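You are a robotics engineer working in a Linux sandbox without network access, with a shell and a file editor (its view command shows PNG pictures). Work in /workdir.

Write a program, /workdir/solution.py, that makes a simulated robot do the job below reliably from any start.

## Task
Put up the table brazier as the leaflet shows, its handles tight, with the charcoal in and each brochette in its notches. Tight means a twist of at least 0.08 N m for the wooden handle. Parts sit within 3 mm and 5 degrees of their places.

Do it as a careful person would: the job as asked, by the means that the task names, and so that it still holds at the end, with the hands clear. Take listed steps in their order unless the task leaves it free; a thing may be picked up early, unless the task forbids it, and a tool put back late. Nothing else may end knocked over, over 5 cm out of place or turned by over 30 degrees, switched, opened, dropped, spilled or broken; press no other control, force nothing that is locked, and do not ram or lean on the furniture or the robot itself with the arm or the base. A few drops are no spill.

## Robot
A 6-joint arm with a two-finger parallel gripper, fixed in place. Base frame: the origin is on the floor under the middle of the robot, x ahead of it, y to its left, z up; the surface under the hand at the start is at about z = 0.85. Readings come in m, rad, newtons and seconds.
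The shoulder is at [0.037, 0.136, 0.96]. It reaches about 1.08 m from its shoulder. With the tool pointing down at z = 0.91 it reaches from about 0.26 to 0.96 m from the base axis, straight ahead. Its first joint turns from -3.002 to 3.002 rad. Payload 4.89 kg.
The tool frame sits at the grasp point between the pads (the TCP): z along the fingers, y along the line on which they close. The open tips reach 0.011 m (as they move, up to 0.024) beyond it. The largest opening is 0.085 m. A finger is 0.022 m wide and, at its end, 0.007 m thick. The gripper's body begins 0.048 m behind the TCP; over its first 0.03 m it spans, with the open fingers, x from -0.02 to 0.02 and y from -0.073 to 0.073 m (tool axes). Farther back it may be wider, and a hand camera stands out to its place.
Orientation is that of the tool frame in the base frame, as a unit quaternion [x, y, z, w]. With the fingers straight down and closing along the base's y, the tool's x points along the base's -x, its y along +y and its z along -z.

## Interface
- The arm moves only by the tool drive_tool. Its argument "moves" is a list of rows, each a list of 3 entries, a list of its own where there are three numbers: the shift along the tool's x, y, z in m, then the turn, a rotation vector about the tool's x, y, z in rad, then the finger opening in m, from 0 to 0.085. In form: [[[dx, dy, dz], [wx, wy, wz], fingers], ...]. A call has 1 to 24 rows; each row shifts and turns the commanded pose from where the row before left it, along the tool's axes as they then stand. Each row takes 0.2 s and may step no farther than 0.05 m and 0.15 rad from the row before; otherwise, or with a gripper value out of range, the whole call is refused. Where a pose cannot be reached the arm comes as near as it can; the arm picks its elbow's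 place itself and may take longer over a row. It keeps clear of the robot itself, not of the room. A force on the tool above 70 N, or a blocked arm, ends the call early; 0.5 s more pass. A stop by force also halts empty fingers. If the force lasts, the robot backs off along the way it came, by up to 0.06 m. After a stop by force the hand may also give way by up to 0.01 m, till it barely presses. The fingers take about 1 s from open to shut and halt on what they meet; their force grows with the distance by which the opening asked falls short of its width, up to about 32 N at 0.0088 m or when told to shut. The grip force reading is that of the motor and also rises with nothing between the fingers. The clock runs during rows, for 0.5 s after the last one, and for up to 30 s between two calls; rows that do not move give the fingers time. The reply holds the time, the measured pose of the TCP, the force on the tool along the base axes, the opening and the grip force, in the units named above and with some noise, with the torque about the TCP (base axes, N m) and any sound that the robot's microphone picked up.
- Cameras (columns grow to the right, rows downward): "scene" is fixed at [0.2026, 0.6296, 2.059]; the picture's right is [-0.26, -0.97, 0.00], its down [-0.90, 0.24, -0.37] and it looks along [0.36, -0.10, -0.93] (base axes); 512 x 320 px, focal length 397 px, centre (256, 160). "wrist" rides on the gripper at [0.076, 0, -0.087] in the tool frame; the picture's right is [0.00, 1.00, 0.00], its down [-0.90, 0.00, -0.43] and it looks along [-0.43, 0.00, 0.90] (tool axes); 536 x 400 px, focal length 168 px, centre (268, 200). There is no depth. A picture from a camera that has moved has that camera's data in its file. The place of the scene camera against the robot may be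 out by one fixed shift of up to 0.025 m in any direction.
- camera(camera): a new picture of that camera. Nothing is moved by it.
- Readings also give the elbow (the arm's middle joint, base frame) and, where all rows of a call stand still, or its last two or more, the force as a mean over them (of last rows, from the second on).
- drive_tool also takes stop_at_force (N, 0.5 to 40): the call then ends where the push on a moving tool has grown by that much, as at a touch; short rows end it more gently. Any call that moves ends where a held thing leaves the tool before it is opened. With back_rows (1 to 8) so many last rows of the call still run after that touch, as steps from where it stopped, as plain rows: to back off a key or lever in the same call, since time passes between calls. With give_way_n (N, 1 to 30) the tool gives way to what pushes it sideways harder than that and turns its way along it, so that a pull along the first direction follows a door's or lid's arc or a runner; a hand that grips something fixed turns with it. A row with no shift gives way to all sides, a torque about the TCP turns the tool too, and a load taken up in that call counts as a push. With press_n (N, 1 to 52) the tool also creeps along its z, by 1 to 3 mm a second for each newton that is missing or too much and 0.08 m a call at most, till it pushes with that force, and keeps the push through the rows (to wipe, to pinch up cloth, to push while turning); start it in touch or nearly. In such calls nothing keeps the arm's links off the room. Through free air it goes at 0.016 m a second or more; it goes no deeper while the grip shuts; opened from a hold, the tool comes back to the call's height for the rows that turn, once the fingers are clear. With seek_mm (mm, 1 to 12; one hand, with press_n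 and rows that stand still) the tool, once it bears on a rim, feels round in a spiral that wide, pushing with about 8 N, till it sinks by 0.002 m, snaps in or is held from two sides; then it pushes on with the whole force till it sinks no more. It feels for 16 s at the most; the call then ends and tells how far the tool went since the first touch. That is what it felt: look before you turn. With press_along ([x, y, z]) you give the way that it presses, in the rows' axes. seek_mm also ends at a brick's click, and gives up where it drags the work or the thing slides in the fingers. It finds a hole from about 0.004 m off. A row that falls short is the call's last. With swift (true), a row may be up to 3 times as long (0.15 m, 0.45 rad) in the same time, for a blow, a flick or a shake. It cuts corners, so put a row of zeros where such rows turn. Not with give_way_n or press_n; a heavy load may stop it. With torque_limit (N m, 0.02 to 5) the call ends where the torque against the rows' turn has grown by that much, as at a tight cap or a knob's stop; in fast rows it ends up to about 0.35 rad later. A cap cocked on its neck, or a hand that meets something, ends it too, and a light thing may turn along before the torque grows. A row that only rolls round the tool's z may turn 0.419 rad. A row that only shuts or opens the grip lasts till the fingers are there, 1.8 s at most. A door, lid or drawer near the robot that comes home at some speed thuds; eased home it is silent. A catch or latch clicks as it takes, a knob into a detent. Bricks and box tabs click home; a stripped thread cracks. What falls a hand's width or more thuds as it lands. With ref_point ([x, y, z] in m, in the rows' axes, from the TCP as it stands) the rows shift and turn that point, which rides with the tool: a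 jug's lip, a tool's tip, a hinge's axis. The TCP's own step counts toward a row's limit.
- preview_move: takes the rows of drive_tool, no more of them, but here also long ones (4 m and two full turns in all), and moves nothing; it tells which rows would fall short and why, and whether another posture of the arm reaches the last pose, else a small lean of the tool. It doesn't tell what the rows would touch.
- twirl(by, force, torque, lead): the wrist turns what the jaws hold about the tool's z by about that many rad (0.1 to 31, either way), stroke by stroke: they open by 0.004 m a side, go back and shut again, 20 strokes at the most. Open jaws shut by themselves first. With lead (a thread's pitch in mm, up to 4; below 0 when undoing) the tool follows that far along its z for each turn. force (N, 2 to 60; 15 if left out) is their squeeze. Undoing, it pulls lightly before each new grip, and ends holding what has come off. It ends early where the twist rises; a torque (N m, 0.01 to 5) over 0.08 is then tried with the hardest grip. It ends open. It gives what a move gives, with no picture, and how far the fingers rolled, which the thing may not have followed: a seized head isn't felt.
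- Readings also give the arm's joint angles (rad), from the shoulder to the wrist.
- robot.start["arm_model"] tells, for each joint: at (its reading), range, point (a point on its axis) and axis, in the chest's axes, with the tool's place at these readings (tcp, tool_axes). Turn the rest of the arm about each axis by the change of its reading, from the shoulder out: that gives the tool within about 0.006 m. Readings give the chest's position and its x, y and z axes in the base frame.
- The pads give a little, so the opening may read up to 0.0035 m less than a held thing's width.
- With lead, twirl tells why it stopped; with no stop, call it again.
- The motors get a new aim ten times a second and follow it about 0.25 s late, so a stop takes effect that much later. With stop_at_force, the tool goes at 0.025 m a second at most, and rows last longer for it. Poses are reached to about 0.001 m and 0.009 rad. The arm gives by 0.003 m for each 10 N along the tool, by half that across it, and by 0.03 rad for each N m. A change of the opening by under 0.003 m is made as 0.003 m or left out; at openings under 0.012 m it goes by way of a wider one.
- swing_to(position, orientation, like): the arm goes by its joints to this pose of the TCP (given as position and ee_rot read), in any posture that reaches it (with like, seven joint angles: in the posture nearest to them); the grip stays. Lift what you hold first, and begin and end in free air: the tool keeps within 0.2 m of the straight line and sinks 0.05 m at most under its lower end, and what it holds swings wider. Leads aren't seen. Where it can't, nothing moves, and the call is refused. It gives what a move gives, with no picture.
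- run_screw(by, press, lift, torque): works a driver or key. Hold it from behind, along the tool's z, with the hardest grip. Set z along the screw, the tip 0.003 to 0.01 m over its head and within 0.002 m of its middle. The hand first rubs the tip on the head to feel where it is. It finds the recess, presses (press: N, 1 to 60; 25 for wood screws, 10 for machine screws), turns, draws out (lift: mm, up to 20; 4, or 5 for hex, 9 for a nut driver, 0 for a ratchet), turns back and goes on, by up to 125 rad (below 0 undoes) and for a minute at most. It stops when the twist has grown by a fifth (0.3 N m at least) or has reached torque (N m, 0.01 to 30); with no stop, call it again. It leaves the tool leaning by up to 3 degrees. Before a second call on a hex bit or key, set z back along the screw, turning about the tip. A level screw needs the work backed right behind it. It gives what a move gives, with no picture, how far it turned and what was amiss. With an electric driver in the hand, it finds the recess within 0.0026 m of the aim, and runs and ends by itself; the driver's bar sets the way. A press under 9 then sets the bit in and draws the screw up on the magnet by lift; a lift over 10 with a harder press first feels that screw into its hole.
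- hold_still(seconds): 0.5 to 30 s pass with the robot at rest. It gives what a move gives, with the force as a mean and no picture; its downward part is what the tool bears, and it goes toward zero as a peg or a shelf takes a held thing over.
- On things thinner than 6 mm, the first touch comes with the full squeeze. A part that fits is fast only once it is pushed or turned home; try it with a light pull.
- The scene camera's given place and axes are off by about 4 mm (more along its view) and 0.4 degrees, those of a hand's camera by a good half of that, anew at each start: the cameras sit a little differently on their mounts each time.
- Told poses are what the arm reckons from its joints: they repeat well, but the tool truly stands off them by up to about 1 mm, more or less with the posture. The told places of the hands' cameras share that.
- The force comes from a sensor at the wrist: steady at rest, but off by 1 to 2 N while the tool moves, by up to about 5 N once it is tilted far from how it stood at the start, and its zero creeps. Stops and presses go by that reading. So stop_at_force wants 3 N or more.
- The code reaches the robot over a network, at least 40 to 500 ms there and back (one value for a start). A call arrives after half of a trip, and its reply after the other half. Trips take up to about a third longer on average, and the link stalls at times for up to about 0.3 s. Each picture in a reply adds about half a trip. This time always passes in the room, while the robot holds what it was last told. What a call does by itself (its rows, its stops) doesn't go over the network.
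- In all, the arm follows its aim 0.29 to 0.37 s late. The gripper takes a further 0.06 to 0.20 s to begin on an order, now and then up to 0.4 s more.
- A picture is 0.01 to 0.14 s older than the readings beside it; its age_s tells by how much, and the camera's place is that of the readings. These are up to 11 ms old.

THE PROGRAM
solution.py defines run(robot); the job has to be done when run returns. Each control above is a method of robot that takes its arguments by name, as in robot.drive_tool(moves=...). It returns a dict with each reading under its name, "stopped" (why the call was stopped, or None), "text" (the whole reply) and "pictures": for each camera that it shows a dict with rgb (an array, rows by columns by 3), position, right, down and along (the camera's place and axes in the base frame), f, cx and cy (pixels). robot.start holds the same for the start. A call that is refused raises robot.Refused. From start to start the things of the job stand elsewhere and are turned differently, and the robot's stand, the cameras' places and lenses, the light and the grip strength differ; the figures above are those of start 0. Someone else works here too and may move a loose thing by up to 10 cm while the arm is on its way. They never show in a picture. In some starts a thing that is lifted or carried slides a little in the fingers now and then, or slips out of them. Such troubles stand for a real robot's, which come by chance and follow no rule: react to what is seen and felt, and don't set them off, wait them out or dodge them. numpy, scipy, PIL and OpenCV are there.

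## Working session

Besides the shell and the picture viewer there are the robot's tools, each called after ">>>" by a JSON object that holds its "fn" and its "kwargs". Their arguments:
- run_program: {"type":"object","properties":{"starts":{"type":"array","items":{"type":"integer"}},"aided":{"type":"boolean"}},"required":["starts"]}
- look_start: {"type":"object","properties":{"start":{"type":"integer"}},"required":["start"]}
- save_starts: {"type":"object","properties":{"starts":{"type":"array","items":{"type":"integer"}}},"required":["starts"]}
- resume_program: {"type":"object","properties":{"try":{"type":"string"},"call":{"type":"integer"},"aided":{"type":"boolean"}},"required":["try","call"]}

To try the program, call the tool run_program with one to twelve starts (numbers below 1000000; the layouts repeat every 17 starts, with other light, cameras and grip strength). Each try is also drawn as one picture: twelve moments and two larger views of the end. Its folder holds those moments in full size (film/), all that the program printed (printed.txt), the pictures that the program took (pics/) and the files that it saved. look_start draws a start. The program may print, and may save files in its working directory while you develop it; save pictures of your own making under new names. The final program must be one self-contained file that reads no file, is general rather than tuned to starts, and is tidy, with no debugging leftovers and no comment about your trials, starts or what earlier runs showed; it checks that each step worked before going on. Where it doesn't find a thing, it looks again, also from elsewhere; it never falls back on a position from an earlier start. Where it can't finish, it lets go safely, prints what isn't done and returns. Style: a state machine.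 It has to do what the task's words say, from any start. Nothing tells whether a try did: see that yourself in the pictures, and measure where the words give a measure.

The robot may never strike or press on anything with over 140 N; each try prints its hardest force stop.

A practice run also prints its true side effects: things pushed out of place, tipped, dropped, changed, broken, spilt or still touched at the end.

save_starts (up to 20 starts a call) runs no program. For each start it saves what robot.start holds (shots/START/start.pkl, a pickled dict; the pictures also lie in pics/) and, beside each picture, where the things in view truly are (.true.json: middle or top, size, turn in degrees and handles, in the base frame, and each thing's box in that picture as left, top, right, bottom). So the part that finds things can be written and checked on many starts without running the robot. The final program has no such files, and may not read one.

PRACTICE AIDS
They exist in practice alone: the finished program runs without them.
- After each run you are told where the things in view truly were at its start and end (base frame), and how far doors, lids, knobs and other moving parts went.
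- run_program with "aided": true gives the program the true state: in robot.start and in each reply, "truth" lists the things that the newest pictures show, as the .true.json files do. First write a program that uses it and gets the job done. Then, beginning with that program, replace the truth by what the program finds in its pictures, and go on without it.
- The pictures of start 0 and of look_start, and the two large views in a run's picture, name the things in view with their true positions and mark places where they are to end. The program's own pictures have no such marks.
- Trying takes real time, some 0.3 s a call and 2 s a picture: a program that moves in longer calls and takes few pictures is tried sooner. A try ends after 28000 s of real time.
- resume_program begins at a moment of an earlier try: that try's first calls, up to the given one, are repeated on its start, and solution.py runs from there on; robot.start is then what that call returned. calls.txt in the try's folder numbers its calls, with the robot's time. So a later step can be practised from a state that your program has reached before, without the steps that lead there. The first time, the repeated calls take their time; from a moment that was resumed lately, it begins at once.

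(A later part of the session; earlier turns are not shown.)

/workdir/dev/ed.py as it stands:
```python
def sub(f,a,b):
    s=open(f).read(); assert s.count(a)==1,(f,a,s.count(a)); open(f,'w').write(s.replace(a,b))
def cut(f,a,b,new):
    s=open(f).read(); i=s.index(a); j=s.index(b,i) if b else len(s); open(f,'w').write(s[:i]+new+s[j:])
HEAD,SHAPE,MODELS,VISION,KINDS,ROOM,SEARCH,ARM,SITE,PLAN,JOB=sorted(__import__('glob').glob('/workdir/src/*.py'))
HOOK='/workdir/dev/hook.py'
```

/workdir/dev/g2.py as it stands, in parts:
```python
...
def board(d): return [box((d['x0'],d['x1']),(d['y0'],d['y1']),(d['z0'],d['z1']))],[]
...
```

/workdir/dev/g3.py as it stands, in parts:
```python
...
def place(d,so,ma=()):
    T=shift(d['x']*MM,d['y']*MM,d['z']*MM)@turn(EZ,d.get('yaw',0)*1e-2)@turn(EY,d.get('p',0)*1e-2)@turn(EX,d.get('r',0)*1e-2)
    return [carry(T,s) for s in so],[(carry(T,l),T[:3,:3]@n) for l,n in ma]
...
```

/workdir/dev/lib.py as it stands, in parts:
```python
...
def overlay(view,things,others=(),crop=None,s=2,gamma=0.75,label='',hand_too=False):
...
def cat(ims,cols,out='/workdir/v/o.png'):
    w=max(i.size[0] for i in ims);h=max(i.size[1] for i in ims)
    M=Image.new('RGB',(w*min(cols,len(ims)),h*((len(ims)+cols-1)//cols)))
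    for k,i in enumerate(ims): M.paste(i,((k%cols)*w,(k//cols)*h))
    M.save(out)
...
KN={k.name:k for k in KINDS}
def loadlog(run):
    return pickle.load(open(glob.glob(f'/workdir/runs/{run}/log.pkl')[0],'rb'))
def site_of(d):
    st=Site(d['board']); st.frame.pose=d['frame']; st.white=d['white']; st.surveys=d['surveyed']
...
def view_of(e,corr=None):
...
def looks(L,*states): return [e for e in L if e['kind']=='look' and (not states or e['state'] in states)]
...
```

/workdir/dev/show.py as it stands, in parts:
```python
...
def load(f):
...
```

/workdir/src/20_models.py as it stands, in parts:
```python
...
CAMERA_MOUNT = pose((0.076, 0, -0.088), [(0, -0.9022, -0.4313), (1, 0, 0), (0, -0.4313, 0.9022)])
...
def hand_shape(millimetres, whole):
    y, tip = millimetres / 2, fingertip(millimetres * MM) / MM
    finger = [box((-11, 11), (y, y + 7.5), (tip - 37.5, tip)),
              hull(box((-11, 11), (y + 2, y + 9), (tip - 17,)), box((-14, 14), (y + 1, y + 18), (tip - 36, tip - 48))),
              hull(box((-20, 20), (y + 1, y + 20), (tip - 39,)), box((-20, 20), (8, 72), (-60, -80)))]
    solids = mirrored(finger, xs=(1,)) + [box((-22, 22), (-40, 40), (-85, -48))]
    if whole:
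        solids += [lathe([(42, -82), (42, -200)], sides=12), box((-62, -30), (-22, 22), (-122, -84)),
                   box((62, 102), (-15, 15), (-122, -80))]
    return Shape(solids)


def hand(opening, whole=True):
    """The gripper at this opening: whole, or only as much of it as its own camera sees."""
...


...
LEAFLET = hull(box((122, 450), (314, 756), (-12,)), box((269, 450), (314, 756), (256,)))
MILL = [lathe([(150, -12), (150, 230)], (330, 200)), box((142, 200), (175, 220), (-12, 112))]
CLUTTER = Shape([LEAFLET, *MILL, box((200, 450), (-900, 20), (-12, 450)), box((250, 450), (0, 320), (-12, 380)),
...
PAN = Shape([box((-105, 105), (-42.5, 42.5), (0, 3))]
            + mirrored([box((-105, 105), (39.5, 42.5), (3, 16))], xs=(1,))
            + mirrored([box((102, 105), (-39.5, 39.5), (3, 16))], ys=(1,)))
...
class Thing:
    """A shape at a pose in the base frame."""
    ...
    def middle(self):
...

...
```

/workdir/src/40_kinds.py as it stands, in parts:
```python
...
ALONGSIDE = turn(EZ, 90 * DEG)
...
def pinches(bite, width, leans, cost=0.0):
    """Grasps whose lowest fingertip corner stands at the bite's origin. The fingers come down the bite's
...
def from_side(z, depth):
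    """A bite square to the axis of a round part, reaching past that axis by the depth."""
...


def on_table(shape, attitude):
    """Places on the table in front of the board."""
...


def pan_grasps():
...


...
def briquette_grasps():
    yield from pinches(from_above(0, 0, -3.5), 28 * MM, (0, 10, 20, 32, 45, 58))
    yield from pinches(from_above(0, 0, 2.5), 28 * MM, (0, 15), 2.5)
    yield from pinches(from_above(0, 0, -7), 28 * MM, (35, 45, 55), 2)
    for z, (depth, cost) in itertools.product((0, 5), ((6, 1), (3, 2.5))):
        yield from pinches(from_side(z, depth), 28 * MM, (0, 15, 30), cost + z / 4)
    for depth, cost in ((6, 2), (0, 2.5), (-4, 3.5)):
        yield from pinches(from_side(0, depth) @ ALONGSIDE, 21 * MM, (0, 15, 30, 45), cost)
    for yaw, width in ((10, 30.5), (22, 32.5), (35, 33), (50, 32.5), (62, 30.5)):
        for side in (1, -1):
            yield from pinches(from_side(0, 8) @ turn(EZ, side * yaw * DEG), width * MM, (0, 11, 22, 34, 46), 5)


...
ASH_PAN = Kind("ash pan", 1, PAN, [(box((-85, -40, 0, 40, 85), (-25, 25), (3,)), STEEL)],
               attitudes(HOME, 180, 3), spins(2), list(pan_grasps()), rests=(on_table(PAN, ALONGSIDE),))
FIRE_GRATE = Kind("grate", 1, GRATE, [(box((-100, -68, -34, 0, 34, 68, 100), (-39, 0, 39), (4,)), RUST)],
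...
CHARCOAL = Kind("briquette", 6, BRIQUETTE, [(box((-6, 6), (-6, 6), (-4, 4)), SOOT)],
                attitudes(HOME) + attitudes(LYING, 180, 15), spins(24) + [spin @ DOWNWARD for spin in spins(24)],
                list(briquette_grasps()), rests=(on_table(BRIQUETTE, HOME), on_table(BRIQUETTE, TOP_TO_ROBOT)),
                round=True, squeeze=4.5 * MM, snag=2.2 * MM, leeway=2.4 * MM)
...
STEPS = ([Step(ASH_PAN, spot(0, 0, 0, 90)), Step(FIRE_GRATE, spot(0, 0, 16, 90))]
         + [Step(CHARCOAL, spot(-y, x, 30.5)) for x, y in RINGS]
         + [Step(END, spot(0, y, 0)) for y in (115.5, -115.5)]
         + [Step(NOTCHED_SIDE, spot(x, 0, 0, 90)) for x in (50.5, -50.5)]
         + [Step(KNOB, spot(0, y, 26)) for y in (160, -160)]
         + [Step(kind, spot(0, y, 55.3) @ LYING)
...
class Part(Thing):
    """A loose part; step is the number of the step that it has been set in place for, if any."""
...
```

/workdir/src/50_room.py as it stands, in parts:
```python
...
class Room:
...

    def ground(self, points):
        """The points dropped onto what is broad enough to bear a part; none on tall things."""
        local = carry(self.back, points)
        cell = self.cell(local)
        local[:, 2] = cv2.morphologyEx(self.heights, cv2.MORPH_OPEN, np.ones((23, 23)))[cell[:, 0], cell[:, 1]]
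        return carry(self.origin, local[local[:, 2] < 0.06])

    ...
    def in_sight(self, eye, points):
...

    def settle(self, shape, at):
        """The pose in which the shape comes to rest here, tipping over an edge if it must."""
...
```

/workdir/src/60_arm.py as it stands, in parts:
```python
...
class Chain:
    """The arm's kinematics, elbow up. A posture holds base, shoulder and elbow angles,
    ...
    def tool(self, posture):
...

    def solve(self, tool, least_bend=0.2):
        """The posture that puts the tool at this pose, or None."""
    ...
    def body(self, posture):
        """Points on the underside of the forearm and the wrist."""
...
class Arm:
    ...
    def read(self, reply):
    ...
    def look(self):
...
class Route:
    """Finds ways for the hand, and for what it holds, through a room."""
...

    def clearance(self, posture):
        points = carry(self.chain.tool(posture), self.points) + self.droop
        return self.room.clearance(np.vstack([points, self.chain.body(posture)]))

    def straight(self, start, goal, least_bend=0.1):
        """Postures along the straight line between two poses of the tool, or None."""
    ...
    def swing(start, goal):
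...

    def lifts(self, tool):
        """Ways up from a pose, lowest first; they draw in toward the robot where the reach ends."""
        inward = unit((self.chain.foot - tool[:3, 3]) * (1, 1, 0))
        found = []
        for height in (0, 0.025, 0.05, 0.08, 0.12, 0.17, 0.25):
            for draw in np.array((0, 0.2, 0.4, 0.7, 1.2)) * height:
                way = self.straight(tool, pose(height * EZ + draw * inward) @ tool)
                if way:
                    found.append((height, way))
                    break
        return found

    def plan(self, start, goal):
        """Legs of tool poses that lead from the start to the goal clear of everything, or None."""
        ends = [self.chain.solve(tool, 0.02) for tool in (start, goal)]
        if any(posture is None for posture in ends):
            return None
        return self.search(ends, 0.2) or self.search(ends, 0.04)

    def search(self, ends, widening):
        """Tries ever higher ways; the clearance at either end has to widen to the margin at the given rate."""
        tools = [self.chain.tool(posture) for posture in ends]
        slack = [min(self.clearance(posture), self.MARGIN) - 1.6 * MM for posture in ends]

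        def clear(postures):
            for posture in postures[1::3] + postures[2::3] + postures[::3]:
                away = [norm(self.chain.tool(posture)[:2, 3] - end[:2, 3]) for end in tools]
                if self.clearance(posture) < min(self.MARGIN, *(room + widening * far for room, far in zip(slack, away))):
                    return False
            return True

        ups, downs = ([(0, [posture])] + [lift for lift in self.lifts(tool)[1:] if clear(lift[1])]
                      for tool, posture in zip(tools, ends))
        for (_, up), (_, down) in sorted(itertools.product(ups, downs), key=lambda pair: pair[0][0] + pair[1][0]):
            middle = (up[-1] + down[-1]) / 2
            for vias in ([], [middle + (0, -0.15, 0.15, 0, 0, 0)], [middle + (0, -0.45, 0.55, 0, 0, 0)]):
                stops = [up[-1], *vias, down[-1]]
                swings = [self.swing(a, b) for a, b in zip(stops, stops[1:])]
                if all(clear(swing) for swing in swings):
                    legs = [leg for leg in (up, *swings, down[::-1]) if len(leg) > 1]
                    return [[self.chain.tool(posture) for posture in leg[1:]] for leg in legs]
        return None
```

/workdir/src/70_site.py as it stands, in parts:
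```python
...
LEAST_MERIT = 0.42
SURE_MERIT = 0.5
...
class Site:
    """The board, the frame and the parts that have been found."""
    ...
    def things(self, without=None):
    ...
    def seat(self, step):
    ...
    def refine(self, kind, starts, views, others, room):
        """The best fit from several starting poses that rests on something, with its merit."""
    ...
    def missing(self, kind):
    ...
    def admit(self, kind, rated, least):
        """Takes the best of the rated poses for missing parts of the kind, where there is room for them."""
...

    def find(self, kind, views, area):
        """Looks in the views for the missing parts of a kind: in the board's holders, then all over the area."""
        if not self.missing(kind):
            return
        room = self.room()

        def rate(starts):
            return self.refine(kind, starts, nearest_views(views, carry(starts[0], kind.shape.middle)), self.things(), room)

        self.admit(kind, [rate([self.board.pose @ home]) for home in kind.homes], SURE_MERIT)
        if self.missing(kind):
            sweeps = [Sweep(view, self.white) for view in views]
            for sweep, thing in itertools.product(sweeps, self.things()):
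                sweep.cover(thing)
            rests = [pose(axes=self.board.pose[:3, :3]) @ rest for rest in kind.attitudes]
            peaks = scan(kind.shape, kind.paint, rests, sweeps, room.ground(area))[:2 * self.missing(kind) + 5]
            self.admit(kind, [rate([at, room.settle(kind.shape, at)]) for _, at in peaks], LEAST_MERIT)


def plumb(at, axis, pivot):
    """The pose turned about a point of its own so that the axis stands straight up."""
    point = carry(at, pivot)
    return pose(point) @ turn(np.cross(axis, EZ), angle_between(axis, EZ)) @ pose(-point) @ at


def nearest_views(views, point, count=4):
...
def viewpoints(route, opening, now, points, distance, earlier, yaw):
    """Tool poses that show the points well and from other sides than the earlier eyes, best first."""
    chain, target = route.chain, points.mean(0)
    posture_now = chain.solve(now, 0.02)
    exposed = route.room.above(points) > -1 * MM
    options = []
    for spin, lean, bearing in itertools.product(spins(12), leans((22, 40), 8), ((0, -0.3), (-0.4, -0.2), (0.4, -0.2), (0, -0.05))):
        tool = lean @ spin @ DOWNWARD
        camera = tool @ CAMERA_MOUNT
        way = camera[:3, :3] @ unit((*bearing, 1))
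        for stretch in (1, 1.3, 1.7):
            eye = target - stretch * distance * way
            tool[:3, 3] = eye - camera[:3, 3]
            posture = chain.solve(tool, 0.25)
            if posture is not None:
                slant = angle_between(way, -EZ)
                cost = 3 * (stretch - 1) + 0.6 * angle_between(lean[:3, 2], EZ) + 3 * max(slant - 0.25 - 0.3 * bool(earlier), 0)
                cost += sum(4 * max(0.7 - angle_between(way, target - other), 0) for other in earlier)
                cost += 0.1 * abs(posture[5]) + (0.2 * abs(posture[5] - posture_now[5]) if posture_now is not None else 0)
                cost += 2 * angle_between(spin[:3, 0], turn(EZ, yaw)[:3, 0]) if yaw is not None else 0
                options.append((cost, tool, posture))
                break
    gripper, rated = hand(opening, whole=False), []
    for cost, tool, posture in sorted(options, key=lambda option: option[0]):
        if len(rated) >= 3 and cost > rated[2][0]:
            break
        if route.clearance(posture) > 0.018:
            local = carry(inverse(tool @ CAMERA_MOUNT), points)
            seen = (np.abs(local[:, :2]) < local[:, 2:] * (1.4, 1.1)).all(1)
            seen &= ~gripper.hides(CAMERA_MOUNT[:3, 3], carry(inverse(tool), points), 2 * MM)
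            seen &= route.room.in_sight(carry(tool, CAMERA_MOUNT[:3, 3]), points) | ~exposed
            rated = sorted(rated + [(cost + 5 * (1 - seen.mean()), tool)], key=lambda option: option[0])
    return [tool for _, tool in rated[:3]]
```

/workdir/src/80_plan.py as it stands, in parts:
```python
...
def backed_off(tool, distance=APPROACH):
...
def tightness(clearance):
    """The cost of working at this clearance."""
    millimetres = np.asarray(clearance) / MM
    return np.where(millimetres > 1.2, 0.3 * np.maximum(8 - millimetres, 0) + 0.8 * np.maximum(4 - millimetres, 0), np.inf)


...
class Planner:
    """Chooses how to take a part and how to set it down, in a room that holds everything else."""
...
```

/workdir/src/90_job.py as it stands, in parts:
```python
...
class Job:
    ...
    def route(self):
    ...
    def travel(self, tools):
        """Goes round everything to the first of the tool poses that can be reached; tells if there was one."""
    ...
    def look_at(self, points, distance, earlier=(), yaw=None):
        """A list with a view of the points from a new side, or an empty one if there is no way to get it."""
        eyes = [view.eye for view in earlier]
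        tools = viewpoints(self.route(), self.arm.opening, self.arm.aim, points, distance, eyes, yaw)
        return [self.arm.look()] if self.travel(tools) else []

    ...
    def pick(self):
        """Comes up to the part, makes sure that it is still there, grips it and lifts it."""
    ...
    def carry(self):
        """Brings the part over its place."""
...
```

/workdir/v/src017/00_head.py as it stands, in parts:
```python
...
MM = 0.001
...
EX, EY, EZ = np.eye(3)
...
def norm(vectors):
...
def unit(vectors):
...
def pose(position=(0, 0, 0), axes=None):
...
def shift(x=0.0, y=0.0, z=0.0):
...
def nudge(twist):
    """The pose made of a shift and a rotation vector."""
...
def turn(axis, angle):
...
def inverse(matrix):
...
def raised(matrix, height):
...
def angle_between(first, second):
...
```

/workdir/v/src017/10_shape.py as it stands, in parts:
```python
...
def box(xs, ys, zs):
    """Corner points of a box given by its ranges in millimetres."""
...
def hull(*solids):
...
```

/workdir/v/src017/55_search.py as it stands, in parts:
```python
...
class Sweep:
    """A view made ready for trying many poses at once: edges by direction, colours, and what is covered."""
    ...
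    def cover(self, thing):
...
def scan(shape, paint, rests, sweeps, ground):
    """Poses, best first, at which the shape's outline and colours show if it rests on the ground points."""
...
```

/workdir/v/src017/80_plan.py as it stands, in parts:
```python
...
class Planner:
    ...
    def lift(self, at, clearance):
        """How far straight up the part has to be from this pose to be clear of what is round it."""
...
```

```bash
cd /workdir; cp -r src v/src018; python3 - <<'E'
exec(open('dev/ed.py').read())
# ---- room
cut(ROOM,'    def ground(self, points):','    def clearance(','''    def ground(self, points, piled=False):
        """The points dropped onto what is broad enough to bear a part, and for piles also onto the highest
        thing near by; none on tall things."""
        levels = [(cv2.morphologyEx(self.heights, cv2.MORPH_OPEN, np.ones((23, 23))), 0.06)]
        levels += [(cv2.dilate(self.heights, np.ones((45, 45))), 0.098)] * piled
        local = carry(self.back, points)
        cell = tuple(self.cell(local).T)
        dropped = [np.c_[local[:, :2], heights[cell]][heights[cell] < limit] for heights, limit in levels]
        return carry(self.origin, np.unique(np.vstack(dropped), axis=0))

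''')
# ---- find
cut(SITE,'    def find(self, kind','def plumb(','''    def find(self, kind, views, area):
        """Looks in the views for the missing parts of a kind: in the board's holders, then all over
        the area, and at last on top of the other things."""
        if not self.missing(kind):
            return
        room = self.room()
        rests = [pose(axes=self.board.pose[:3, :3]) @ rest for rest in kind.attitudes]

        def rate(starts):
            return self.refine(kind, starts, nearest_views(views, carry(starts[0], kind.shape.middle)), self.things(), room)

        self.admit(kind, [rate([self.board.pose @ home]) for home in kind.homes], SURE_MERIT)
        for piled, least in ((False, LEAST_MERIT), (True, SURE_MERIT)):
            if self.missing(kind):
                sweeps = [Sweep(view, self.white) for view in views]
                for sweep, thing in itertools.product(sweeps, self.things()):
                    if not piled or thing.shape is kind.shape:
                        sweep.cover(thing)
                peaks = scan(kind.shape, kind.paint, rests, sweeps, room.ground(area, piled))[:2 * self.missing(kind) + 5]
                self.admit(kind, [rate([at, room.settle(kind.shape, at)]) for _, at in peaks], least)


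''')
# ---- viewpoints
cut(SITE,'        for stretch in (1, 1.3, 1.7):','    gripper, rated','''        slant = angle_between(way, -EZ)
        cost = 0.6 * angle_between(lean[:3, 2], EZ) + 3 * max(slant - 0.25 - 0.3 * bool(earlier), 0)
        cost += sum(4 * max(0.7 - angle_between(way, target - other), 0) for other in earlier)
        cost += 2 * angle_between(spin[:3, 0], turn(EZ, yaw)[:3, 0]) if yaw is not None else 0
        for stretch in (1, 1.3, 1.7, 2.2):
            at = pose(target - stretch * distance * way - camera[:3, 3]) @ tool
            posture = chain.solve(at, 0.25)
            if posture is not None:
                spinning = 0.1 * abs(posture[5]) + (0.2 * abs(posture[5] - posture_now[5]) if posture_now is not None else 0)
                options.append((cost + 3 * (stretch - 1) + spinning, at, posture))
''')
sub(SITE,'''        if len(rated) >= 3 and cost > rated[2][0]:
            break
        if route.clearance(posture) > 0.018:''','''        while rated and rated[0][0] < cost:
            yield rated.pop(0)[1]
        if route.clearance(posture) > 0.018:''')
sub(SITE,'    return [tool for _, tool in rated[:3]]','    yield from (tool for _, tool in rated)')
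sub(JOB,'return [self.arm.look()] if self.travel(tools) else []','return [self.arm.look()] if self.travel(itertools.islice(tools, 8)) else []')
sub(KINDS,'list(pan_grasps()), rests=(on_table(PAN, ALONGSIDE),))','list(pan_grasps()), rests=(on_table(PAN, ALONGSIDE),),\n               leeway=1.2 * MM)')
E
cat > dev/t37.py <<'E'
exec(open('/workdir/dev/lib.py').read())
np.set_printoptions(precision=2)
L=loadlog('018_start1'); ch=Chain(pickle.load(open('/workdir/shots/1/start.pkl','rb')))
e=[e for e in L if e['kind']=='state' and e['state']=='EXAMINE'][-1]; d=e['snap']; st=site_of(d); p=st.parts[d['part']]
print(d['opening'],carry(inverse(d['board']),d['aim'][:3,3]))
for op in (.085,.03):
  r=Route(ch,st.room(),op); pts=carry(p.pose,p.shape.skin); eyes=[]
  for k in range(2):
    t0=time.time(); T=list(itertools.islice(viewpoints(r,op,d['aim'],pts[::4],.142,eyes,None),4)); t1=time.time()-t0
    print('%.1f'%t1,[(carry(inverse(d['board'])@t,CAMERA_MOUNT[:3,3]),t[:3,2],bool(r.plan(d['aim'],t)),r.room.in_sight(carry(t,CAMERA_MOUNT[:3,3]),pts).mean().round(2)) for t in T]); eyes+=[carry(T[0],CAMERA_MOUNT[:3,3])]
E
python3 dev/t37.py; python3 dev/t29.py
```

```text
0.085 [ 0.08 -0.42  0.18]
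1.1 [(array([0.15, 0.03, 0.19]), array([-0.,  0., -1.]), True, np.float64(0.5)), (array([0.05, 0.07, 0.16]), array([ 0.26,  0.26, -0.93]), True, np.float64(0.29)), (array([0.04, 0.04, 0.16]), array([ 0.37, -0.  , -0.93]), True, np.float64(0.3)), (array([ 0.15, -0.04,  0.16]), array([-0.  ,  0.37, -0.93]), True, np.float64(0.6))]
0.8 [(array([0.07, 0.12, 0.16]), array([ 0.26, -0.26, -0.93]), True, np.float64(0.53)), (array([0.05, 0.07, 0.16]), array([ 0.26,  0.26, -0.93]), True, np.float64(0.29)), (array([0.04, 0.05, 0.16]), array([ 0.37, -0.  , -0.93]), True, np.float64(0.22)), (array([0.04, 0.04, 0.16]), array([ 0.37, -0.  , -0.93]), True, np.float64(0.3))]
1.1 [(array([0.08, 0.01, 0.17]), array([ 0.64,  0.  , -0.77]), True, np.float64(0.56)), (array([0.05, 0.07, 0.16]), array([ 0.26,  0.26, -0.93]), True, np.float64(0.29)), (array([0.05, 0.06, 0.17]), array([ 0.45, -0.45, -0.77]), True, np.float64(0.27)), (array([0.04, 0.04, 0.16]), array([ 0.37, -0.  , -0.93]), True, np.float64(0.3))]
1.1 [(array([0.07, 0.12, 0.16]), array([ 0.26, -0.26, -0.93]), True, np.float64(0.53)), (array([0.13, 0.14, 0.17]), array([ 0.45, -0.45, -0.77]), True, np.float64(0.57)), (array([0.05, 0.12, 0.15]), array([ 0.64, -0.  , -0.77]), True, np.float64(0.34)), (array([0.05, 0.07, 0.16]), array([ 0.26,  0.26, -0.93]), True, np.float64(0.29))]
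1 9.8 g5.7 p1.9 w32 open 46 False [-0.01  0.05 -1.  ] [ 1.    0.05 -0.  ] False False 26s
1 10.1 g6.1 p1.6 w33 open 47 False [ 0.08 -0.03 -1.  ] [-1.    0.05 -0.08] True True 9s
1 9.9 g6.1 p1.4 w33 open 47 False [-0.06  0.02 -1.  ] [-1.   -0.02  0.06] True False 8s
1 10.4 g5.7 p2.5 w33 open 47 False [ 0.03 -0.02 -1.  ] [-0.99  0.1  -0.03] True True 8s
1 8.1 g2.8 p3.6 w28 open 36 False [ 0.01  0.2  -0.98] [-0.93 -0.36 -0.09] True False 11s
1 9.2 g6.1 p0.8 w32 open 46 False [ 0.11 -0.01 -0.99] [-0.99  0.   -0.11] True True 7s
1 11.1 g5.7 p3.2 w33 open 47 False [-0.04 -0.19 -0.98] [-0.99  0.1   0.02] True True 7s
1 9.8 g5.7 p1.9 w33 open 47 False [ 0.06 -0.07 -1.  ] [ 1.   -0.04  0.06] False False 24s
1 11.9 g5.4 p4.7 w33 open 47 False [ 0.13 -0.13 -0.98] [-0.99  0.06 -0.14] True True 6s
1 9.3 g4.8 p2.8 w28 open 42 True [ 0.03  0.13 -0.99] [-0.94 -0.33 -0.07] True True 4s
6 9.3 g2.0 p6.2 w28 open 36 True [ 0.5  -0.18 -0.85] [ 0.86 -0.01  0.51] True True 3s
6 none
6 10.6 g4.8 p4.8 w28 open 42 True [ 0.54 -0.22 -0.81] [0.83 0.3  0.48] True True 5s
6 none
6 none
6 12.2 g3.5 p7.6 w28 open 33 True [ 0.48 -0.23 -0.85] [ 0.87 -0.03  0.5 ] True True 5s
6 none
6 13.8 g4.8 p7.8 w28 open 33 True [ 0.52 -0.28 -0.81] [-0.85 -0.17 -0.49] True True 5s
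6 16.1 g6.5 p7.6 w32 open 38 True [ 0.67 -0.34 -0.66] [ 0.65 -0.17  0.74] True True 6s
6 10.7 g3.5 p6.1 w28 open 36 True [ 0.47 -0.2  -0.86] [ 0.86 -0.08  0.5 ] True True 5s
```

```bash
cd /workdir; cat > dev/t38.py <<'E'
exec(open('/workdir/dev/lib.py').read())
np.set_printoptions(precision=2)
L=loadlog('018_start6'); ch=Chain(pickle.load(open('/workdir/shots/6/start.pkl','rb')))
for e in [e for e in L if e['kind']=='state' and e['state']=='PICK' and e['snap']['step']==7][:8]:
    d=e['snap']; st=site_of(d); p=st.parts[d['part']]; B=inverse(d['board']); room=st.room(p)
    pl=Planner(ch,room,p.kind).plan(p.pose,st.seat(7),p.kind.rests)
    if pl.cost==np.inf: print('none',p.pose[:3,2]); continue
    P=np.vstack([carry(backed_off(pl.pick.tool,s),hand(pl.pick.opening).skin) for s in (0,.011,.023,.036)]); c=room.clearance(P[:,None]); k=np.argsort(c); W=[]
    for i in k[:300]:
        if all(norm(P[i]-P[j])>.03 for j in W): W.append(i)
    r=Route(ch,st.room(),pl.pick.opening).plan(d['aim'],backed_off(pl.pick.tool))
    r2=Route(ch,room,pl.grasp.width,Thing(p.shape,inverse(pl.grasp.tool))).plan(raised(pl.pick.tool,pl.pick.lift+.006),raised(pl.place.tool,pl.place.lift+.01))
    print(p.pose[:3,2],'%.1f g%.1f w%.0f o%.0f'%(pl.cost,pl.grasp.cost,pl.grasp.width*1e3,pl.pick.opening*1e3),pl.final,pl.pick.tool[:3,2],pl.pick.tool[:3,0],bool(r),bool(r2),[(round(c[i]*1e3,1),(carry(B,P[i])*1e3).astype(int).tolist()) for i in W[:3]])
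E
python3 dev/t38.py; cat > dev/t39.py <<'E'
exec(open('/workdir/dev/lib.py').read())
lay=pickle.load(open('/workdir/v/lay.pkl','rb')); np.set_printoptions(precision=2)
s=1;F,parts=lay[s]; site=Site(raised(F,-0.03)); site.surveys=1
ch=Chain(pickle.load(open(f'/workdir/shots/{s}/start.pkl','rb')))
site.parts=[Part(KN[n],p) for n,p in parts]
p=next(p for p in site.parts if p.kind is CHARCOAL and p.middle[0]>F[0,3]+.1); P0=p.pose; B=inverse(site.board.pose); print(carry(B,p.middle),P0[:3,2])
for k in (0,2,4):
    rng=np.random.default_rng(k); p.pose=P0@nudge(np.r_[rng.normal(0,.001,3),rng.normal(0,.1,3)]*(k>0))
    room=site.room(p); pl=Planner(ch,room,p.kind).plan(p.pose,F@STEPS[7].seat,p.kind.rests)
    for r,t in ((Route(ch,site.room(),pl.pick.opening),backed_off(pl.pick.tool)),(Route(ch,room,pl.grasp.width,Thing(p.shape,inverse(pl.grasp.tool))),raised(pl.pick.tool,pl.pick.lift+.006))):
        po=ch.solve(t,.02); print(k,'end',r.clearance(po)*1e3,po)
        for h,way in r.lifts(t):
            cs=[r.clearance(q) for q in way]; i=np.argmin(cs); P=np.vstack([carry(ch.tool(way[i]),r.points)+r.droop,ch.body(way[i])]); j=r.room.clearance(P[:,None]).argmin()
            print('   ',h,(ch.tool(way[-1])[:3,3]-t[:3,3])*1e3,'%.1f'%(cs[i]*1e3),carry(B,P[j])*1e3)
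E
python3 dev/t39.py
```

```text
none [ 1.   -0.09  0.01]
[ 1.   -0.1   0.02] 16.3 g6.5 w32 o38 False [ 0.65 -0.3  -0.7 ] [ 0.6  -0.36  0.71] True True [(np.float64(1.5), [139, 311, 20]), (np.float64(3.0), [124, 252, 2]), (np.float64(3.0), [104, 234, 54])]
none [ 1.   -0.09  0.02]
none [ 1.   -0.1   0.01]
none [ 1.   -0.09  0.02]
none [ 0.99 -0.1   0.02]
none [ 1.   -0.1   0.02]
none [ 1.   -0.09  0.02]
[0.13 0.05 0.  ] [ 0.84  0.43 -0.33]
0 end 6.0 [ 0.35  0.89  0.86 -0.01  0.04  2.84]
    0 [0. 0. 0.] 6.0 [239.56  64.79 176.51]
    0.025 [ 0. -0. 25.] 6.0 [239.56  64.79 176.51]
    0.05 [ 0. -0. 50.] 6.0 [239.56  64.79 176.51]
    0.08 [ 0.  0. 80.] 6.0 [239.56  64.79 176.51]
    0.12 [  0.  -0. 120.] 6.0 [239.56  64.79 176.51]
    0.17 [  0.  -0. 170.] 6.0 [239.56  64.79 176.51]
    0.25 [-43.32 -24.97 250.  ] -154.0 [201.69  19.97 296.02]
0 end 6.0 [ 0.35  0.9   0.88 -0.01  0.04  2.84]
    0 [0. 0. 0.] 6.0 [239.37  66.43 160.55]
    0.025 [ 0.  0. 25.] 6.0 [239.37  66.43 160.55]
    0.05 [ 0.  0. 50.] 6.0 [239.37  66.43 160.55]
    0.08 [ 0.  0. 80.] 6.0 [239.37  66.43 160.55]
    0.12 [  0.   0. 120.] 6.0 [239.37  66.43 160.55]
    0.17 [  0.   0. 170.] 6.0 [239.37  66.43 160.55]
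    0.25 [-43.27 -25.05 250.  ] -154.5 [199.53  20.21 295.5 ]
2 end 3.0 [ 0.35  0.95  0.74  0.05  0.03 -0.33]
    0 [0. 0. 0.] 3.0 [194.26  10.15 335.96]
    0.025 [ 0.  0. 25.] 3.0 [194.26  10.15 335.96]
    0.05 [ 0.  0. 50.] 3.0 [194.26  10.15 335.96]
    0.08 [ 0.  0. 80.] 3.0 [194.26  10.15 335.96]
    0.12 [  0.   0. 120.] 3.0 [194.26  10.15 335.96]
    0.17 [-29.48 -16.95 170.  ] 1.5 [200.52  23.04 230.91]
    0.25 [-86.69 -49.84 250.  ] 3.0 [194.26  10.15 335.96]
2 end 6.0 [ 0.35  0.95  0.78  0.05  0.03 -0.33]
    0 [ 0. -0.  0.] 6.0 [208.61  29.44 156.35]
    0.025 [ 0.  0. 25.] 6.0 [208.61  29.44 156.35]
    0.05 [ 0.  0. 50.] 6.0 [208.61  29.44 156.35]
    0.08 [ 0. -0. 80.] 6.0 [208.61  29.44 156.35]
    0.12 [  0.   0. 120.] 6.0 [208.61  29.44 156.35]
    0.17 [  0.   0. 170.] 6.0 [208.61  29.44 156.35]
    0.25 [-43.3 -25.  250. ] 3.0 [202.57  25.95 191.24]
4 end 3.0 [ 0.3   0.84  0.99 -0.07  0.19  0.07]
    0 [ 0. -0.  0.] 3.0 [205.91  23.79 175.72]
    0.025 [ 0. -0. 25.] 3.0 [205.91  23.79 175.72]
    0.05 [ 0. -0. 50.] 3.0 [205.91  23.79 175.72]
    0.08 [ 0. -0. 80.] 3.0 [205.91  23.79 175.72]
    0.12 [  0.  -0. 120.] 3.0 [205.91  23.79 175.72]
    0.17 [  0.   0. 170.] 3.0 [205.91  23.79 175.72]
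    0.25 [-43.51 -24.64 250.  ] 0.0 [201.86  21.5  198.98]
4 end 6.0 [ 0.31  0.86  0.99 -0.07  0.18  0.07]
    0 [0. 0. 0.] 6.0 [111.03  73.18  58.71]
    0.025 [ 0.  0. 25.] 6.0 [111.03  73.18  58.71]
    0.05 [ 0.  0. 50.] 6.0 [111.03  73.18  58.71]
    0.08 [ 0.  0. 80.] 6.0 [111.03  73.18  58.71]
    0.12 [  0.   0. 120.] 6.0 [111.03  73.18  58.71]
    0.17 [  0.   0. 170.] 6.0 [111.03  73.18  58.71]
    0.25 [-43.33 -24.95 250.  ] 3.0 [198.37  26.25 206.94]
```

```bash
cd /workdir; python3 - <<'E'
exec(open('dev/ed.py').read())
sub(MODELS,"""              hull(box((-20, 20), (y + 1, y + 20), (tip - 39,)), box((-20, 20), (8, 72), (-60, -80)))]""",
"""              hull(box((-20, 20), (y + 1, y + 14), (tip - 39, tip - 50)), box((-20, 20), (7, 19), (-72, -84))),
              hull(box((-14.5, 14.5), (y + 1, y + 22), (tip - 40,)), box((-14.5, 14.5), (y + 31,), (tip - 48, tip - 54)),
                   box((-14.5, 14.5), (8, 72), (-64, -80)))]""")
sub(MODELS,"(175, 220), (-12, 112))","(175, 220), (-12, 103))")
sub(KINDS,"pinches(from_side(z, depth), 28 * MM, (0, 15, 30), cost + z / 4)","pinches(from_side(z, depth), 28 * MM, (0, 8, 15, 22, 30), cost + z / 4)")
cut(ARM,'    def lifts(self, tool):','    def plan(self, start, goal):','''    def lifts(self, tool, clear):
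        """Clear ways up from a pose, lowest first; they draw in toward the robot where they have to."""
        sideways = unit([(self.chain.foot - tool[:3, 3]) * (1, 1, 0), -EX])
        draws = [0 * EX] + [share * side for share in (0.2, 0.4, 0.7, 1.2) for side in sideways]
        for height in (0.025, 0.05, 0.08, 0.12, 0.17, 0.25):
            ways = (self.straight(tool, pose(height * (EZ + draw)) @ tool) for draw in draws)
            ways = (way for way in ways if way and clear(way))
            yield from ((height, way) for way in itertools.islice(ways, 1))
            if height in (0.05, 0.12):
                way = self.straight(tool, shift(-0.8 * height, 0, height) @ tool)
                yield from [(1.3 * height, way)] * bool(way and clear(way))

''')
sub(ARM,"""        ups, downs = ([(0, [posture])] + [lift for lift in self.lifts(tool)[1:] if clear(lift[1])]
                      for tool, posture in zip(tools, ends))""","""        ups, downs = ([(0, [posture]), *self.lifts(tool, clear)] for tool, posture in zip(tools, ends))""")
E
cat > dev/t40.py <<'E'
exec(open('/workdir/dev/lib.py').read())
L=loadlog('019_start6'); e=looks(L)[-1]; v=view_of(e); ims=[overlay(v,[],crop=(60,180,476,400),s=1.5,gamma=.5,hand_too=True)]
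L=loadlog('018_start6'); e=looks(L,'SURVEY')[0]; ims.append(overlay(view_of(e),[],crop=(60,180,476,400),s=1.5,gamma=.5,hand_too=True)); cat(ims,2)
E
python3 dev/t40.py; python3 dev/t38.py & python3 dev/t29.py > v/t29.txt; wait; cat v/t29.txt
```

```text
[ 1.   -0.09  0.01] 13.7 g6.1 w30 o44 False [ 0.55 -0.15 -0.82] [-0.83 -0.2  -0.52] True True [(np.float64(0.7), [140, 294, -11]), (np.float64(1.5), [138, 313, 25]), (np.float64(1.5), [107, 222, 61])]
[ 1.   -0.1   0.02] 12.6 g3.2 w28 o33 False [ 0.49 -0.23 -0.84] [-0.86 -0.02 -0.5 ] True True [(np.float64(1.5), [98, 228, 61]), (np.float64(1.5), [144, 314, 34]), (np.float64(3.6), [141, 290, -8])]
[ 1.   -0.09  0.02] 12.6 g3.2 w28 o33 False [ 0.49 -0.25 -0.83] [-0.86 -0.03 -0.5 ] True True [(np.float64(1.5), [145, 310, 31]), (np.float64(1.8), [97, 230, 62]), (np.float64(3.6), [140, 290, -8])]
[ 1.   -0.1   0.01] 16.0 g6.1 w30 o36 False [ 0.27 -0.04 -0.96] [-0.3   0.95 -0.12] True True [(np.float64(1.2), [119, 266, 1]), (np.float64(3.0), [195, 276, 101]), (np.float64(3.0), [99, 232, 59])]
[ 1.   -0.09  0.02] 16.0 g6.1 w30 o36 False [ 0.27 -0.05 -0.96] [-0.3   0.94 -0.14] True True [(np.float64(1.5), [123, 265, -9]), (np.float64(3.0), [195, 278, 101]), (np.float64(3.0), [99, 233, 60])]
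[ 0.99 -0.1   0.02] 16.0 g6.1 w30 o36 False [ 0.27 -0.07 -0.96] [-0.29  0.94 -0.15] True True [(np.float64(1.0), [119, 266, 1]), (np.float64(3.0), [99, 234, 59]), (np.float64(3.3), [183, 306, 107])]
none [ 1.   -0.1   0.02]
[ 1.   -0.09  0.02] 16.0 g6.1 w30 o36 False [ 0.28 -0.04 -0.96] [-0.3   0.95 -0.13] True True [(np.float64(1.0), [119, 266, 1]), (np.float64(3.0), [194, 277, 101]), (np.float64(3.0), [99, 232, 59])]
1 9.8 g5.7 p1.9 w32 open 46 False [-0.01  0.05 -1.  ] [ 1.    0.05 -0.  ] True False 20s
1 10.1 g6.1 p1.6 w33 open 47 False [ 0.08 -0.03 -1.  ] [-1.    0.05 -0.08] True True 11s
1 9.9 g6.1 p1.4 w33 open 47 False [-0.06  0.02 -1.  ] [-1.   -0.02  0.06] True False 12s
1 10.4 g5.7 p2.5 w33 open 47 False [ 0.03 -0.02 -1.  ] [-0.99  0.1  -0.03] True True 9s
1 7.7 g2.8 p3.1 w28 open 42 False [ 0.01  0.2  -0.98] [-0.93 -0.36 -0.09] True True 8s
1 9.2 g6.1 p0.8 w32 open 46 False [ 0.11 -0.01 -0.99] [-0.99  0.   -0.11] True True 6s
1 11.1 g5.7 p3.2 w33 open 47 False [-0.04 -0.19 -0.98] [-0.99  0.1   0.02] True True 5s
1 9.8 g5.7 p1.9 w33 open 47 False [ 0.06 -0.07 -1.  ] [ 1.   -0.04  0.06] True False 10s
1 11.9 g5.4 p4.7 w33 open 47 False [ 0.13 -0.13 -0.98] [-0.99  0.06 -0.14] True True 6s
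1 7.8 g4.8 p1.2 w28 open 42 True [ 0.03  0.13 -0.99] [-0.94 -0.33 -0.07] True True 3s
6 13.3 g4.5 p6.8 w28 open 33 False [ 0.38 -0.18 -0.91] [-0.92  0.04 -0.39] True True 5s
6 10.9 g4.8 p5.1 w28 open 36 True [ 0.49 -0.06 -0.87] [0.87 0.1  0.49] True True 4s
6 9.9 g4.8 p4.1 w28 open 36 True [ 0.54 -0.22 -0.81] [0.83 0.3  0.48] True True 4s
6 8.9 g2.0 p5.6 w28 open 36 True [ 0.5  -0.14 -0.86] [-0.87 -0.05 -0.5 ] True True 5s
6 13.0 g6.1 p4.3 w30 open 38 False [ 0.27 -0.11 -0.96] [-0.25  0.95 -0.18] True True 6s
6 11.6 g3.2 p7.1 w28 open 33 True [ 0.48 -0.23 -0.85] [-0.87  0.03 -0.5 ] True True 4s
6 10.3 g1.7 p6.5 w28 open 33 False [ 0.36 -0.09 -0.93] [-0.93  0.05 -0.36] True True 7s
6 11.6 g3.0 p6.6 w28 open 33 False [ 0.4  -0.07 -0.92] [-0.92 -0.03 -0.39] True True 8s
6 9.9 g3.5 p5.4 w28 open 36 True [ 0.5  -0.09 -0.86] [0.87 0.06 0.49] True True 7s
6 10.5 g1.9 p7.3 w28 open 33 True [ 0.5  -0.2  -0.84] [-0.85  0.07 -0.53] True True 8s
```

View /workdir/v/o.png

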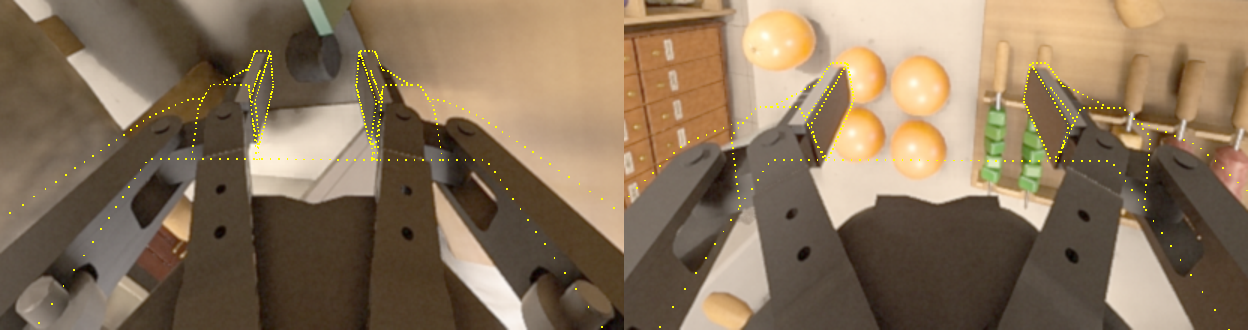

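```bash
cd /workdir; python3 - <<'E'
exec(open('dev/ed.py').read())
sub(PLAN,"    return np.where(millimetres > 1.2, 0.3 * np.maximum(8 - millimetres, 0) + 0.8 * np.maximum(4 - millimetres, 0), np.inf)",
"    return np.where(millimetres >= 0, np.interp(millimetres, (0, 1.5, 4, 8), (8, 4, 1.2, 0)), np.inf)")
E
cat > dev/t39.py <<'E'
exec(open('/workdir/dev/lib.py').read())
lay=pickle.load(open('/workdir/v/lay.pkl','rb')); np.set_printoptions(precision=2)
s=1;F,parts=lay[s]; site=Site(raised(F,-0.03)); site.surveys=1
ch=Chain(pickle.load(open(f'/workdir/shots/{s}/start.pkl','rb')))
site.parts=[Part(KN[n],p) for n,p in parts]
p=next(p for p in site.parts if p.kind is CHARCOAL and p.middle[0]>F[0,3]+.1); P0=p.pose; B=inverse(site.board.pose)
for k in (0,2):
    rng=np.random.default_rng(k); p.pose=P0@nudge(np.r_[rng.normal(0,.001,3),rng.normal(0,.1,3)]*(k>0))
    room=site.room(p); pl=Planner(ch,room,p.kind).plan(p.pose,F@STEPS[7].seat,p.kind.rests)
    r=Route(ch,room,pl.grasp.width,Thing(p.shape,inverse(pl.grasp.tool)))
    def worst(way):
        cs=[r.clearance(q) for q in way]; i=np.argmin(cs); P=np.vstack([carry(ch.tool(way[i]),r.points)+r.droop,ch.body(way[i])]); j=r.room.clearance(P[:,None]).argmin()
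        return '%.1f %d/%d'%(cs[i]*1e3,i,len(cs)),(carry(B,P[j])*1e3).astype(int),j-len(r.points)
    for t in (raised(pl.pick.tool,pl.pick.lift+.006),raised(pl.place.tool,pl.place.lift+.01)):
        po=ch.solve(t,.02); print(k,'end',carry(B,t[:3,3]),t[:3,2],po,worst([po]))
    t=raised(pl.pick.tool,pl.pick.lift+.006)
    for d in ((0,0,.08),(-.04,0,.05),(-.096,0,.12),(-.06,0,.12),(-.12,0,.17)):
        w=r.straight(t,pose(d)@t); print('  ',d,w and worst(w),w and worst(r.swing(w[-1],ch.solve(raised(pl.place.tool,.15)))))
E
python3 dev/t39.py
```

```text
0 end [0.14 0.05 0.04] [-0.01  0.05 -1.  ] [ 0.35  0.9   0.88 -0.01  0.04  2.84] ('6.0 0/1', array([239,  66, 160]), np.int64(-364))
0 end [-0.21 -0.04  0.04] [-0.35  0.14 -0.93] [ 0.31  0.24  1.9   0.3   0.24 -0.66] ('21.0 0/1', array([-186,  -32,   52]), np.int64(-1611))
   (0, 0, 0.08) ('6.0 0/15', array([239,  66, 160]), np.int64(-364)) ('-249.7 5/120', array([227,  19, 200]), np.int64(-361))
   (-0.04, 0, 0.05) ('-28.5 5/12', array([102,  52,  32]), np.int64(-185)) ('-7.1 0/106', array([101,  51,  53]), np.int64(-254))
   (-0.096, 0, 0.12) ('-29.2 5/27', array([102,  49,  31]), np.int64(-208)) ('21.0 0/95', array([ 31,  34, 171]), np.int64(-1611))
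   (-0.06, 0, 0.12) ('-16.3 6/24', array([102,  54,  44]), np.int64(-162)) ('21.0 0/104', array([ 67,  34, 171]), np.int64(-1611))
   (-0.12, 0, 0.17) ('-26.9 5/36', array([103,  52,  34]), np.int64(-185)) ('21.0 0/93', array([  7,  34, 221]), np.int64(-1611))
2 end [0.14 0.05 0.04] [-0.06  0.02 -1.  ] [ 0.35  0.95  0.78  0.05  0.03 -0.33] ('6.0 0/1', array([208,  29, 156]), np.int64(-445))
2 end [-0.18 -0.2   0.04] [ 0.46 -0.32 -0.83] [ 0.34  0.08  2.42 -0.37 -0.47 -0.86] ('12.0 0/1', array([-158, -178,   18]), np.int64(-1622))
   (0, 0, 0.08) ('6.0 0/15', array([208,  29, 156]), np.int64(-445)) ('1.5 5/146', array([201,  23, 245]), np.int64(-445))
   (-0.04, 0, 0.05) ('-26.8 4/12', array([103,  52,  34]), np.int64(-230)) ('-6.5 0/130', array([100,  47,  54]), np.int64(-188))
   (-0.096, 0, 0.12) ('-27.3 5/27', array([102,  48,  33]), np.int64(-124)) ('21.0 0/118', array([ 54,  68, 172]), np.int64(-1627))
   (-0.06, 0, 0.12) ('-16.1 6/24', array([102,  49,  44]), np.int64(-231)) ('21.0 0/128', array([ 90,  68, 172]), np.int64(-1627))
   (-0.12, 0, 0.17) ('-24.9 5/36', array([102,  46,  36]), np.int64(-232)) ('21.0 0/116', array([ 30,  68, 222]), np.int64(-1627))
```

```bash
cd /workdir; python3 - <<'E'
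exec(open('dev/ed.py').read())
cut(ARM,'    def lifts(self, tool, clear):',None,'''    def exits(self, posture, retreat):
        """Ways up from a posture, each with its length and its legs. They draw in toward the robot where
        the reach ends, and go on level, away from the back of the table, by the retreat."""
        tool = self.chain.tool(posture)
        inward = unit((self.chain.foot - tool[:3, 3]) * (1, 1, 0))
        yield 0, [[posture]]
        for height in (0.025, 0.05, 0.08, 0.12, 0.17, 0.25):
            ways = (self.straight(tool, pose(height * (EZ + share * inward)) @ tool) for share in (0, 0.2, 0.4, 0.7, 1.2))
            for way in itertools.islice(filter(None, ways), 1):
                yield height, [way]
                top = self.chain.tool(way[-1])
                level = retreat and self.straight(top, shift(-retreat) @ top)
                if level:
                    yield height + retreat, [way, level]

    def plan(self, start, goal):
        """Legs of tool poses that lead from the start to the goal clear of everything, or None."""
        ends = [self.chain.solve(tool, 0.02) for tool in (start, goal)]
        if any(posture is None for posture in ends):
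            return None
        return self.search(ends, 0.2, 0) or self.search(ends, 0.04, 0.09)

    def search(self, ends, widening, retreat):
        """Tries ever higher ways; the clearance at either end has to widen to the margin at the given rate."""
        tools = [self.chain.tool(posture) for posture in ends]
        slack = [min(self.clearance(posture), self.MARGIN) - 1.6 * MM for posture in ends]

        def clear(legs):
            postures = [posture for leg in legs for posture in leg]
            for posture in postures[1::3] + postures[2::3] + postures[::3]:
                away = [norm(self.chain.tool(posture)[:2, 3] - end[:2, 3]) for end in tools]
                if self.clearance(posture) < min(self.MARGIN, *(room + widening * far for room, far in zip(slack, away))):
                    return False
            return True

        ups, downs = ([way for way in self.exits(posture, retreat) if clear(way[1])] for posture in ends)
        for (_, up), (_, down) in sorted(itertools.product(ups, downs), key=lambda pair: pair[0][0] + pair[1][0]):
            first, last = up[-1][-1], down[-1][-1]
            for bends in ([], [(0, -0.15, 0.15, 0, 0, 0)], [(0, -0.45, 0.55, 0, 0, 0)]):
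                stops = [first, *((first + last) / 2 + bend for bend in bends), last]
                swings = [self.swing(a, b) for a, b in zip(stops, stops[1:])]
                if clear(swings):
                    legs = up + swings + [leg[::-1] for leg in down[::-1]]
                    return [[self.chain.tool(posture) for posture in leg[1:]] for leg in legs if len(leg) > 1]
        return None
''')
E
python3 dev/t38.py | cut -c1-110 & python3 dev/t29.py > v/t29.txt; wait; cat v/t29.txt
```

```text
[ 1.   -0.09  0.01] 13.7 g6.1 w30 o44 False [ 0.55 -0.15 -0.82] [-0.83 -0.2  -0.52] True True [(np.float64(0.7
[ 1.   -0.1   0.02] 12.6 g3.2 w28 o33 False [ 0.49 -0.23 -0.84] [-0.86 -0.02 -0.5 ] True True [(np.float64(1.5
[ 1.   -0.09  0.02] 12.4 g1.7 w28 o42 False [ 0.39 -0.01 -0.92] [-0.92  0.1  -0.39] True True [(np.float64(0.0
[ 1.   -0.1   0.01] 13.1 g2.8 w28 o42 False [ 0.27 -0.03 -0.96] [-0.96  0.09 -0.27] True True [(np.float64(0.0
[ 1.   -0.09  0.02] 15.0 g2.8 w28 o33 False [ 0.27 -0.04 -0.96] [-0.96  0.08 -0.27] True True [(np.float64(0.0
[ 0.99 -0.1   0.02] 12.4 g1.7 w28 o42 False [ 0.39 -0.06 -0.92] [-0.92  0.08 -0.39] True True [(np.float64(0.0
[ 1.   -0.1   0.02] 16.7 g3.2 w28 o33 False [ 0.49 -0.26 -0.83] [-0.87 -0.04 -0.5 ] True True [(np.float64(0.0
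[ 1.   -0.09  0.02] 13.1 g2.8 w28 o42 False [ 0.27 -0.03 -0.96] [-0.96  0.09 -0.28] True True [(np.float64(0.0
1 9.8 g5.7 p1.9 w32 open 46 False [-0.01  0.05 -1.  ] [ 1.    0.05 -0.  ] True True 20s
1 10.1 g6.1 p1.6 w33 open 47 False [ 0.08 -0.03 -1.  ] [-1.    0.05 -0.08] True True 8s
1 9.9 g6.1 p1.4 w33 open 47 False [-0.06  0.02 -1.  ] [-1.   -0.02  0.06] True True 7s
1 10.4 g5.7 p2.5 w33 open 47 False [ 0.03 -0.02 -1.  ] [-0.99  0.1  -0.03] True True 6s
1 7.8 g2.8 p3.1 w28 open 42 False [ 0.01  0.2  -0.98] [-0.93 -0.36 -0.09] True True 4s
1 9.2 g6.1 p0.8 w32 open 46 False [ 0.11 -0.01 -0.99] [-0.99  0.   -0.11] True True 6s
1 11.1 g5.7 p3.2 w33 open 47 False [-0.04 -0.19 -0.98] [-0.99  0.1   0.02] True True 5s
1 9.8 g5.7 p1.9 w33 open 47 False [ 0.06 -0.07 -1.  ] [ 1.   -0.04  0.06] True True 10s
1 12.0 g5.4 p4.7 w33 open 47 False [ 0.13 -0.13 -0.98] [-0.99  0.06 -0.14] True True 6s
1 7.8 g4.8 p1.2 w28 open 42 True [ 0.03  0.13 -0.99] [-0.94 -0.33 -0.07] True True 3s
6 13.4 g4.5 p6.9 w28 open 33 False [ 0.38 -0.18 -0.91] [-0.92  0.04 -0.39] True True 6s
6 10.9 g4.8 p5.1 w28 open 36 True [ 0.49 -0.06 -0.87] [0.87 0.1  0.49] True True 4s
6 9.9 g4.8 p4.1 w28 open 36 True [ 0.54 -0.22 -0.81] [0.83 0.3  0.48] True True 4s
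6 8.9 g2.0 p5.7 w28 open 36 True [ 0.5  -0.14 -0.86] [-0.87 -0.05 -0.5 ] True True 4s
6 13.0 g6.1 p4.4 w30 open 38 False [ 0.27 -0.11 -0.96] [-0.25  0.95 -0.18] True True 6s
6 11.7 g3.2 p7.1 w28 open 33 True [ 0.48 -0.23 -0.85] [-0.87  0.03 -0.5 ] True True 4s
6 10.3 g1.7 p6.6 w28 open 33 False [ 0.36 -0.09 -0.93] [-0.93  0.05 -0.36] True True 5s
6 11.6 g3.0 p6.6 w28 open 33 False [ 0.4  -0.07 -0.92] [-0.92 -0.03 -0.39] True True 5s
6 10.0 g3.5 p5.4 w28 open 36 True [ 0.5  -0.09 -0.86] [0.87 0.06 0.49] True True 4s
6 10.9 g1.9 p7.7 w28 open 33 True [ 0.5  -0.2  -0.84] [-0.85  0.07 -0.53] True True 5s
```

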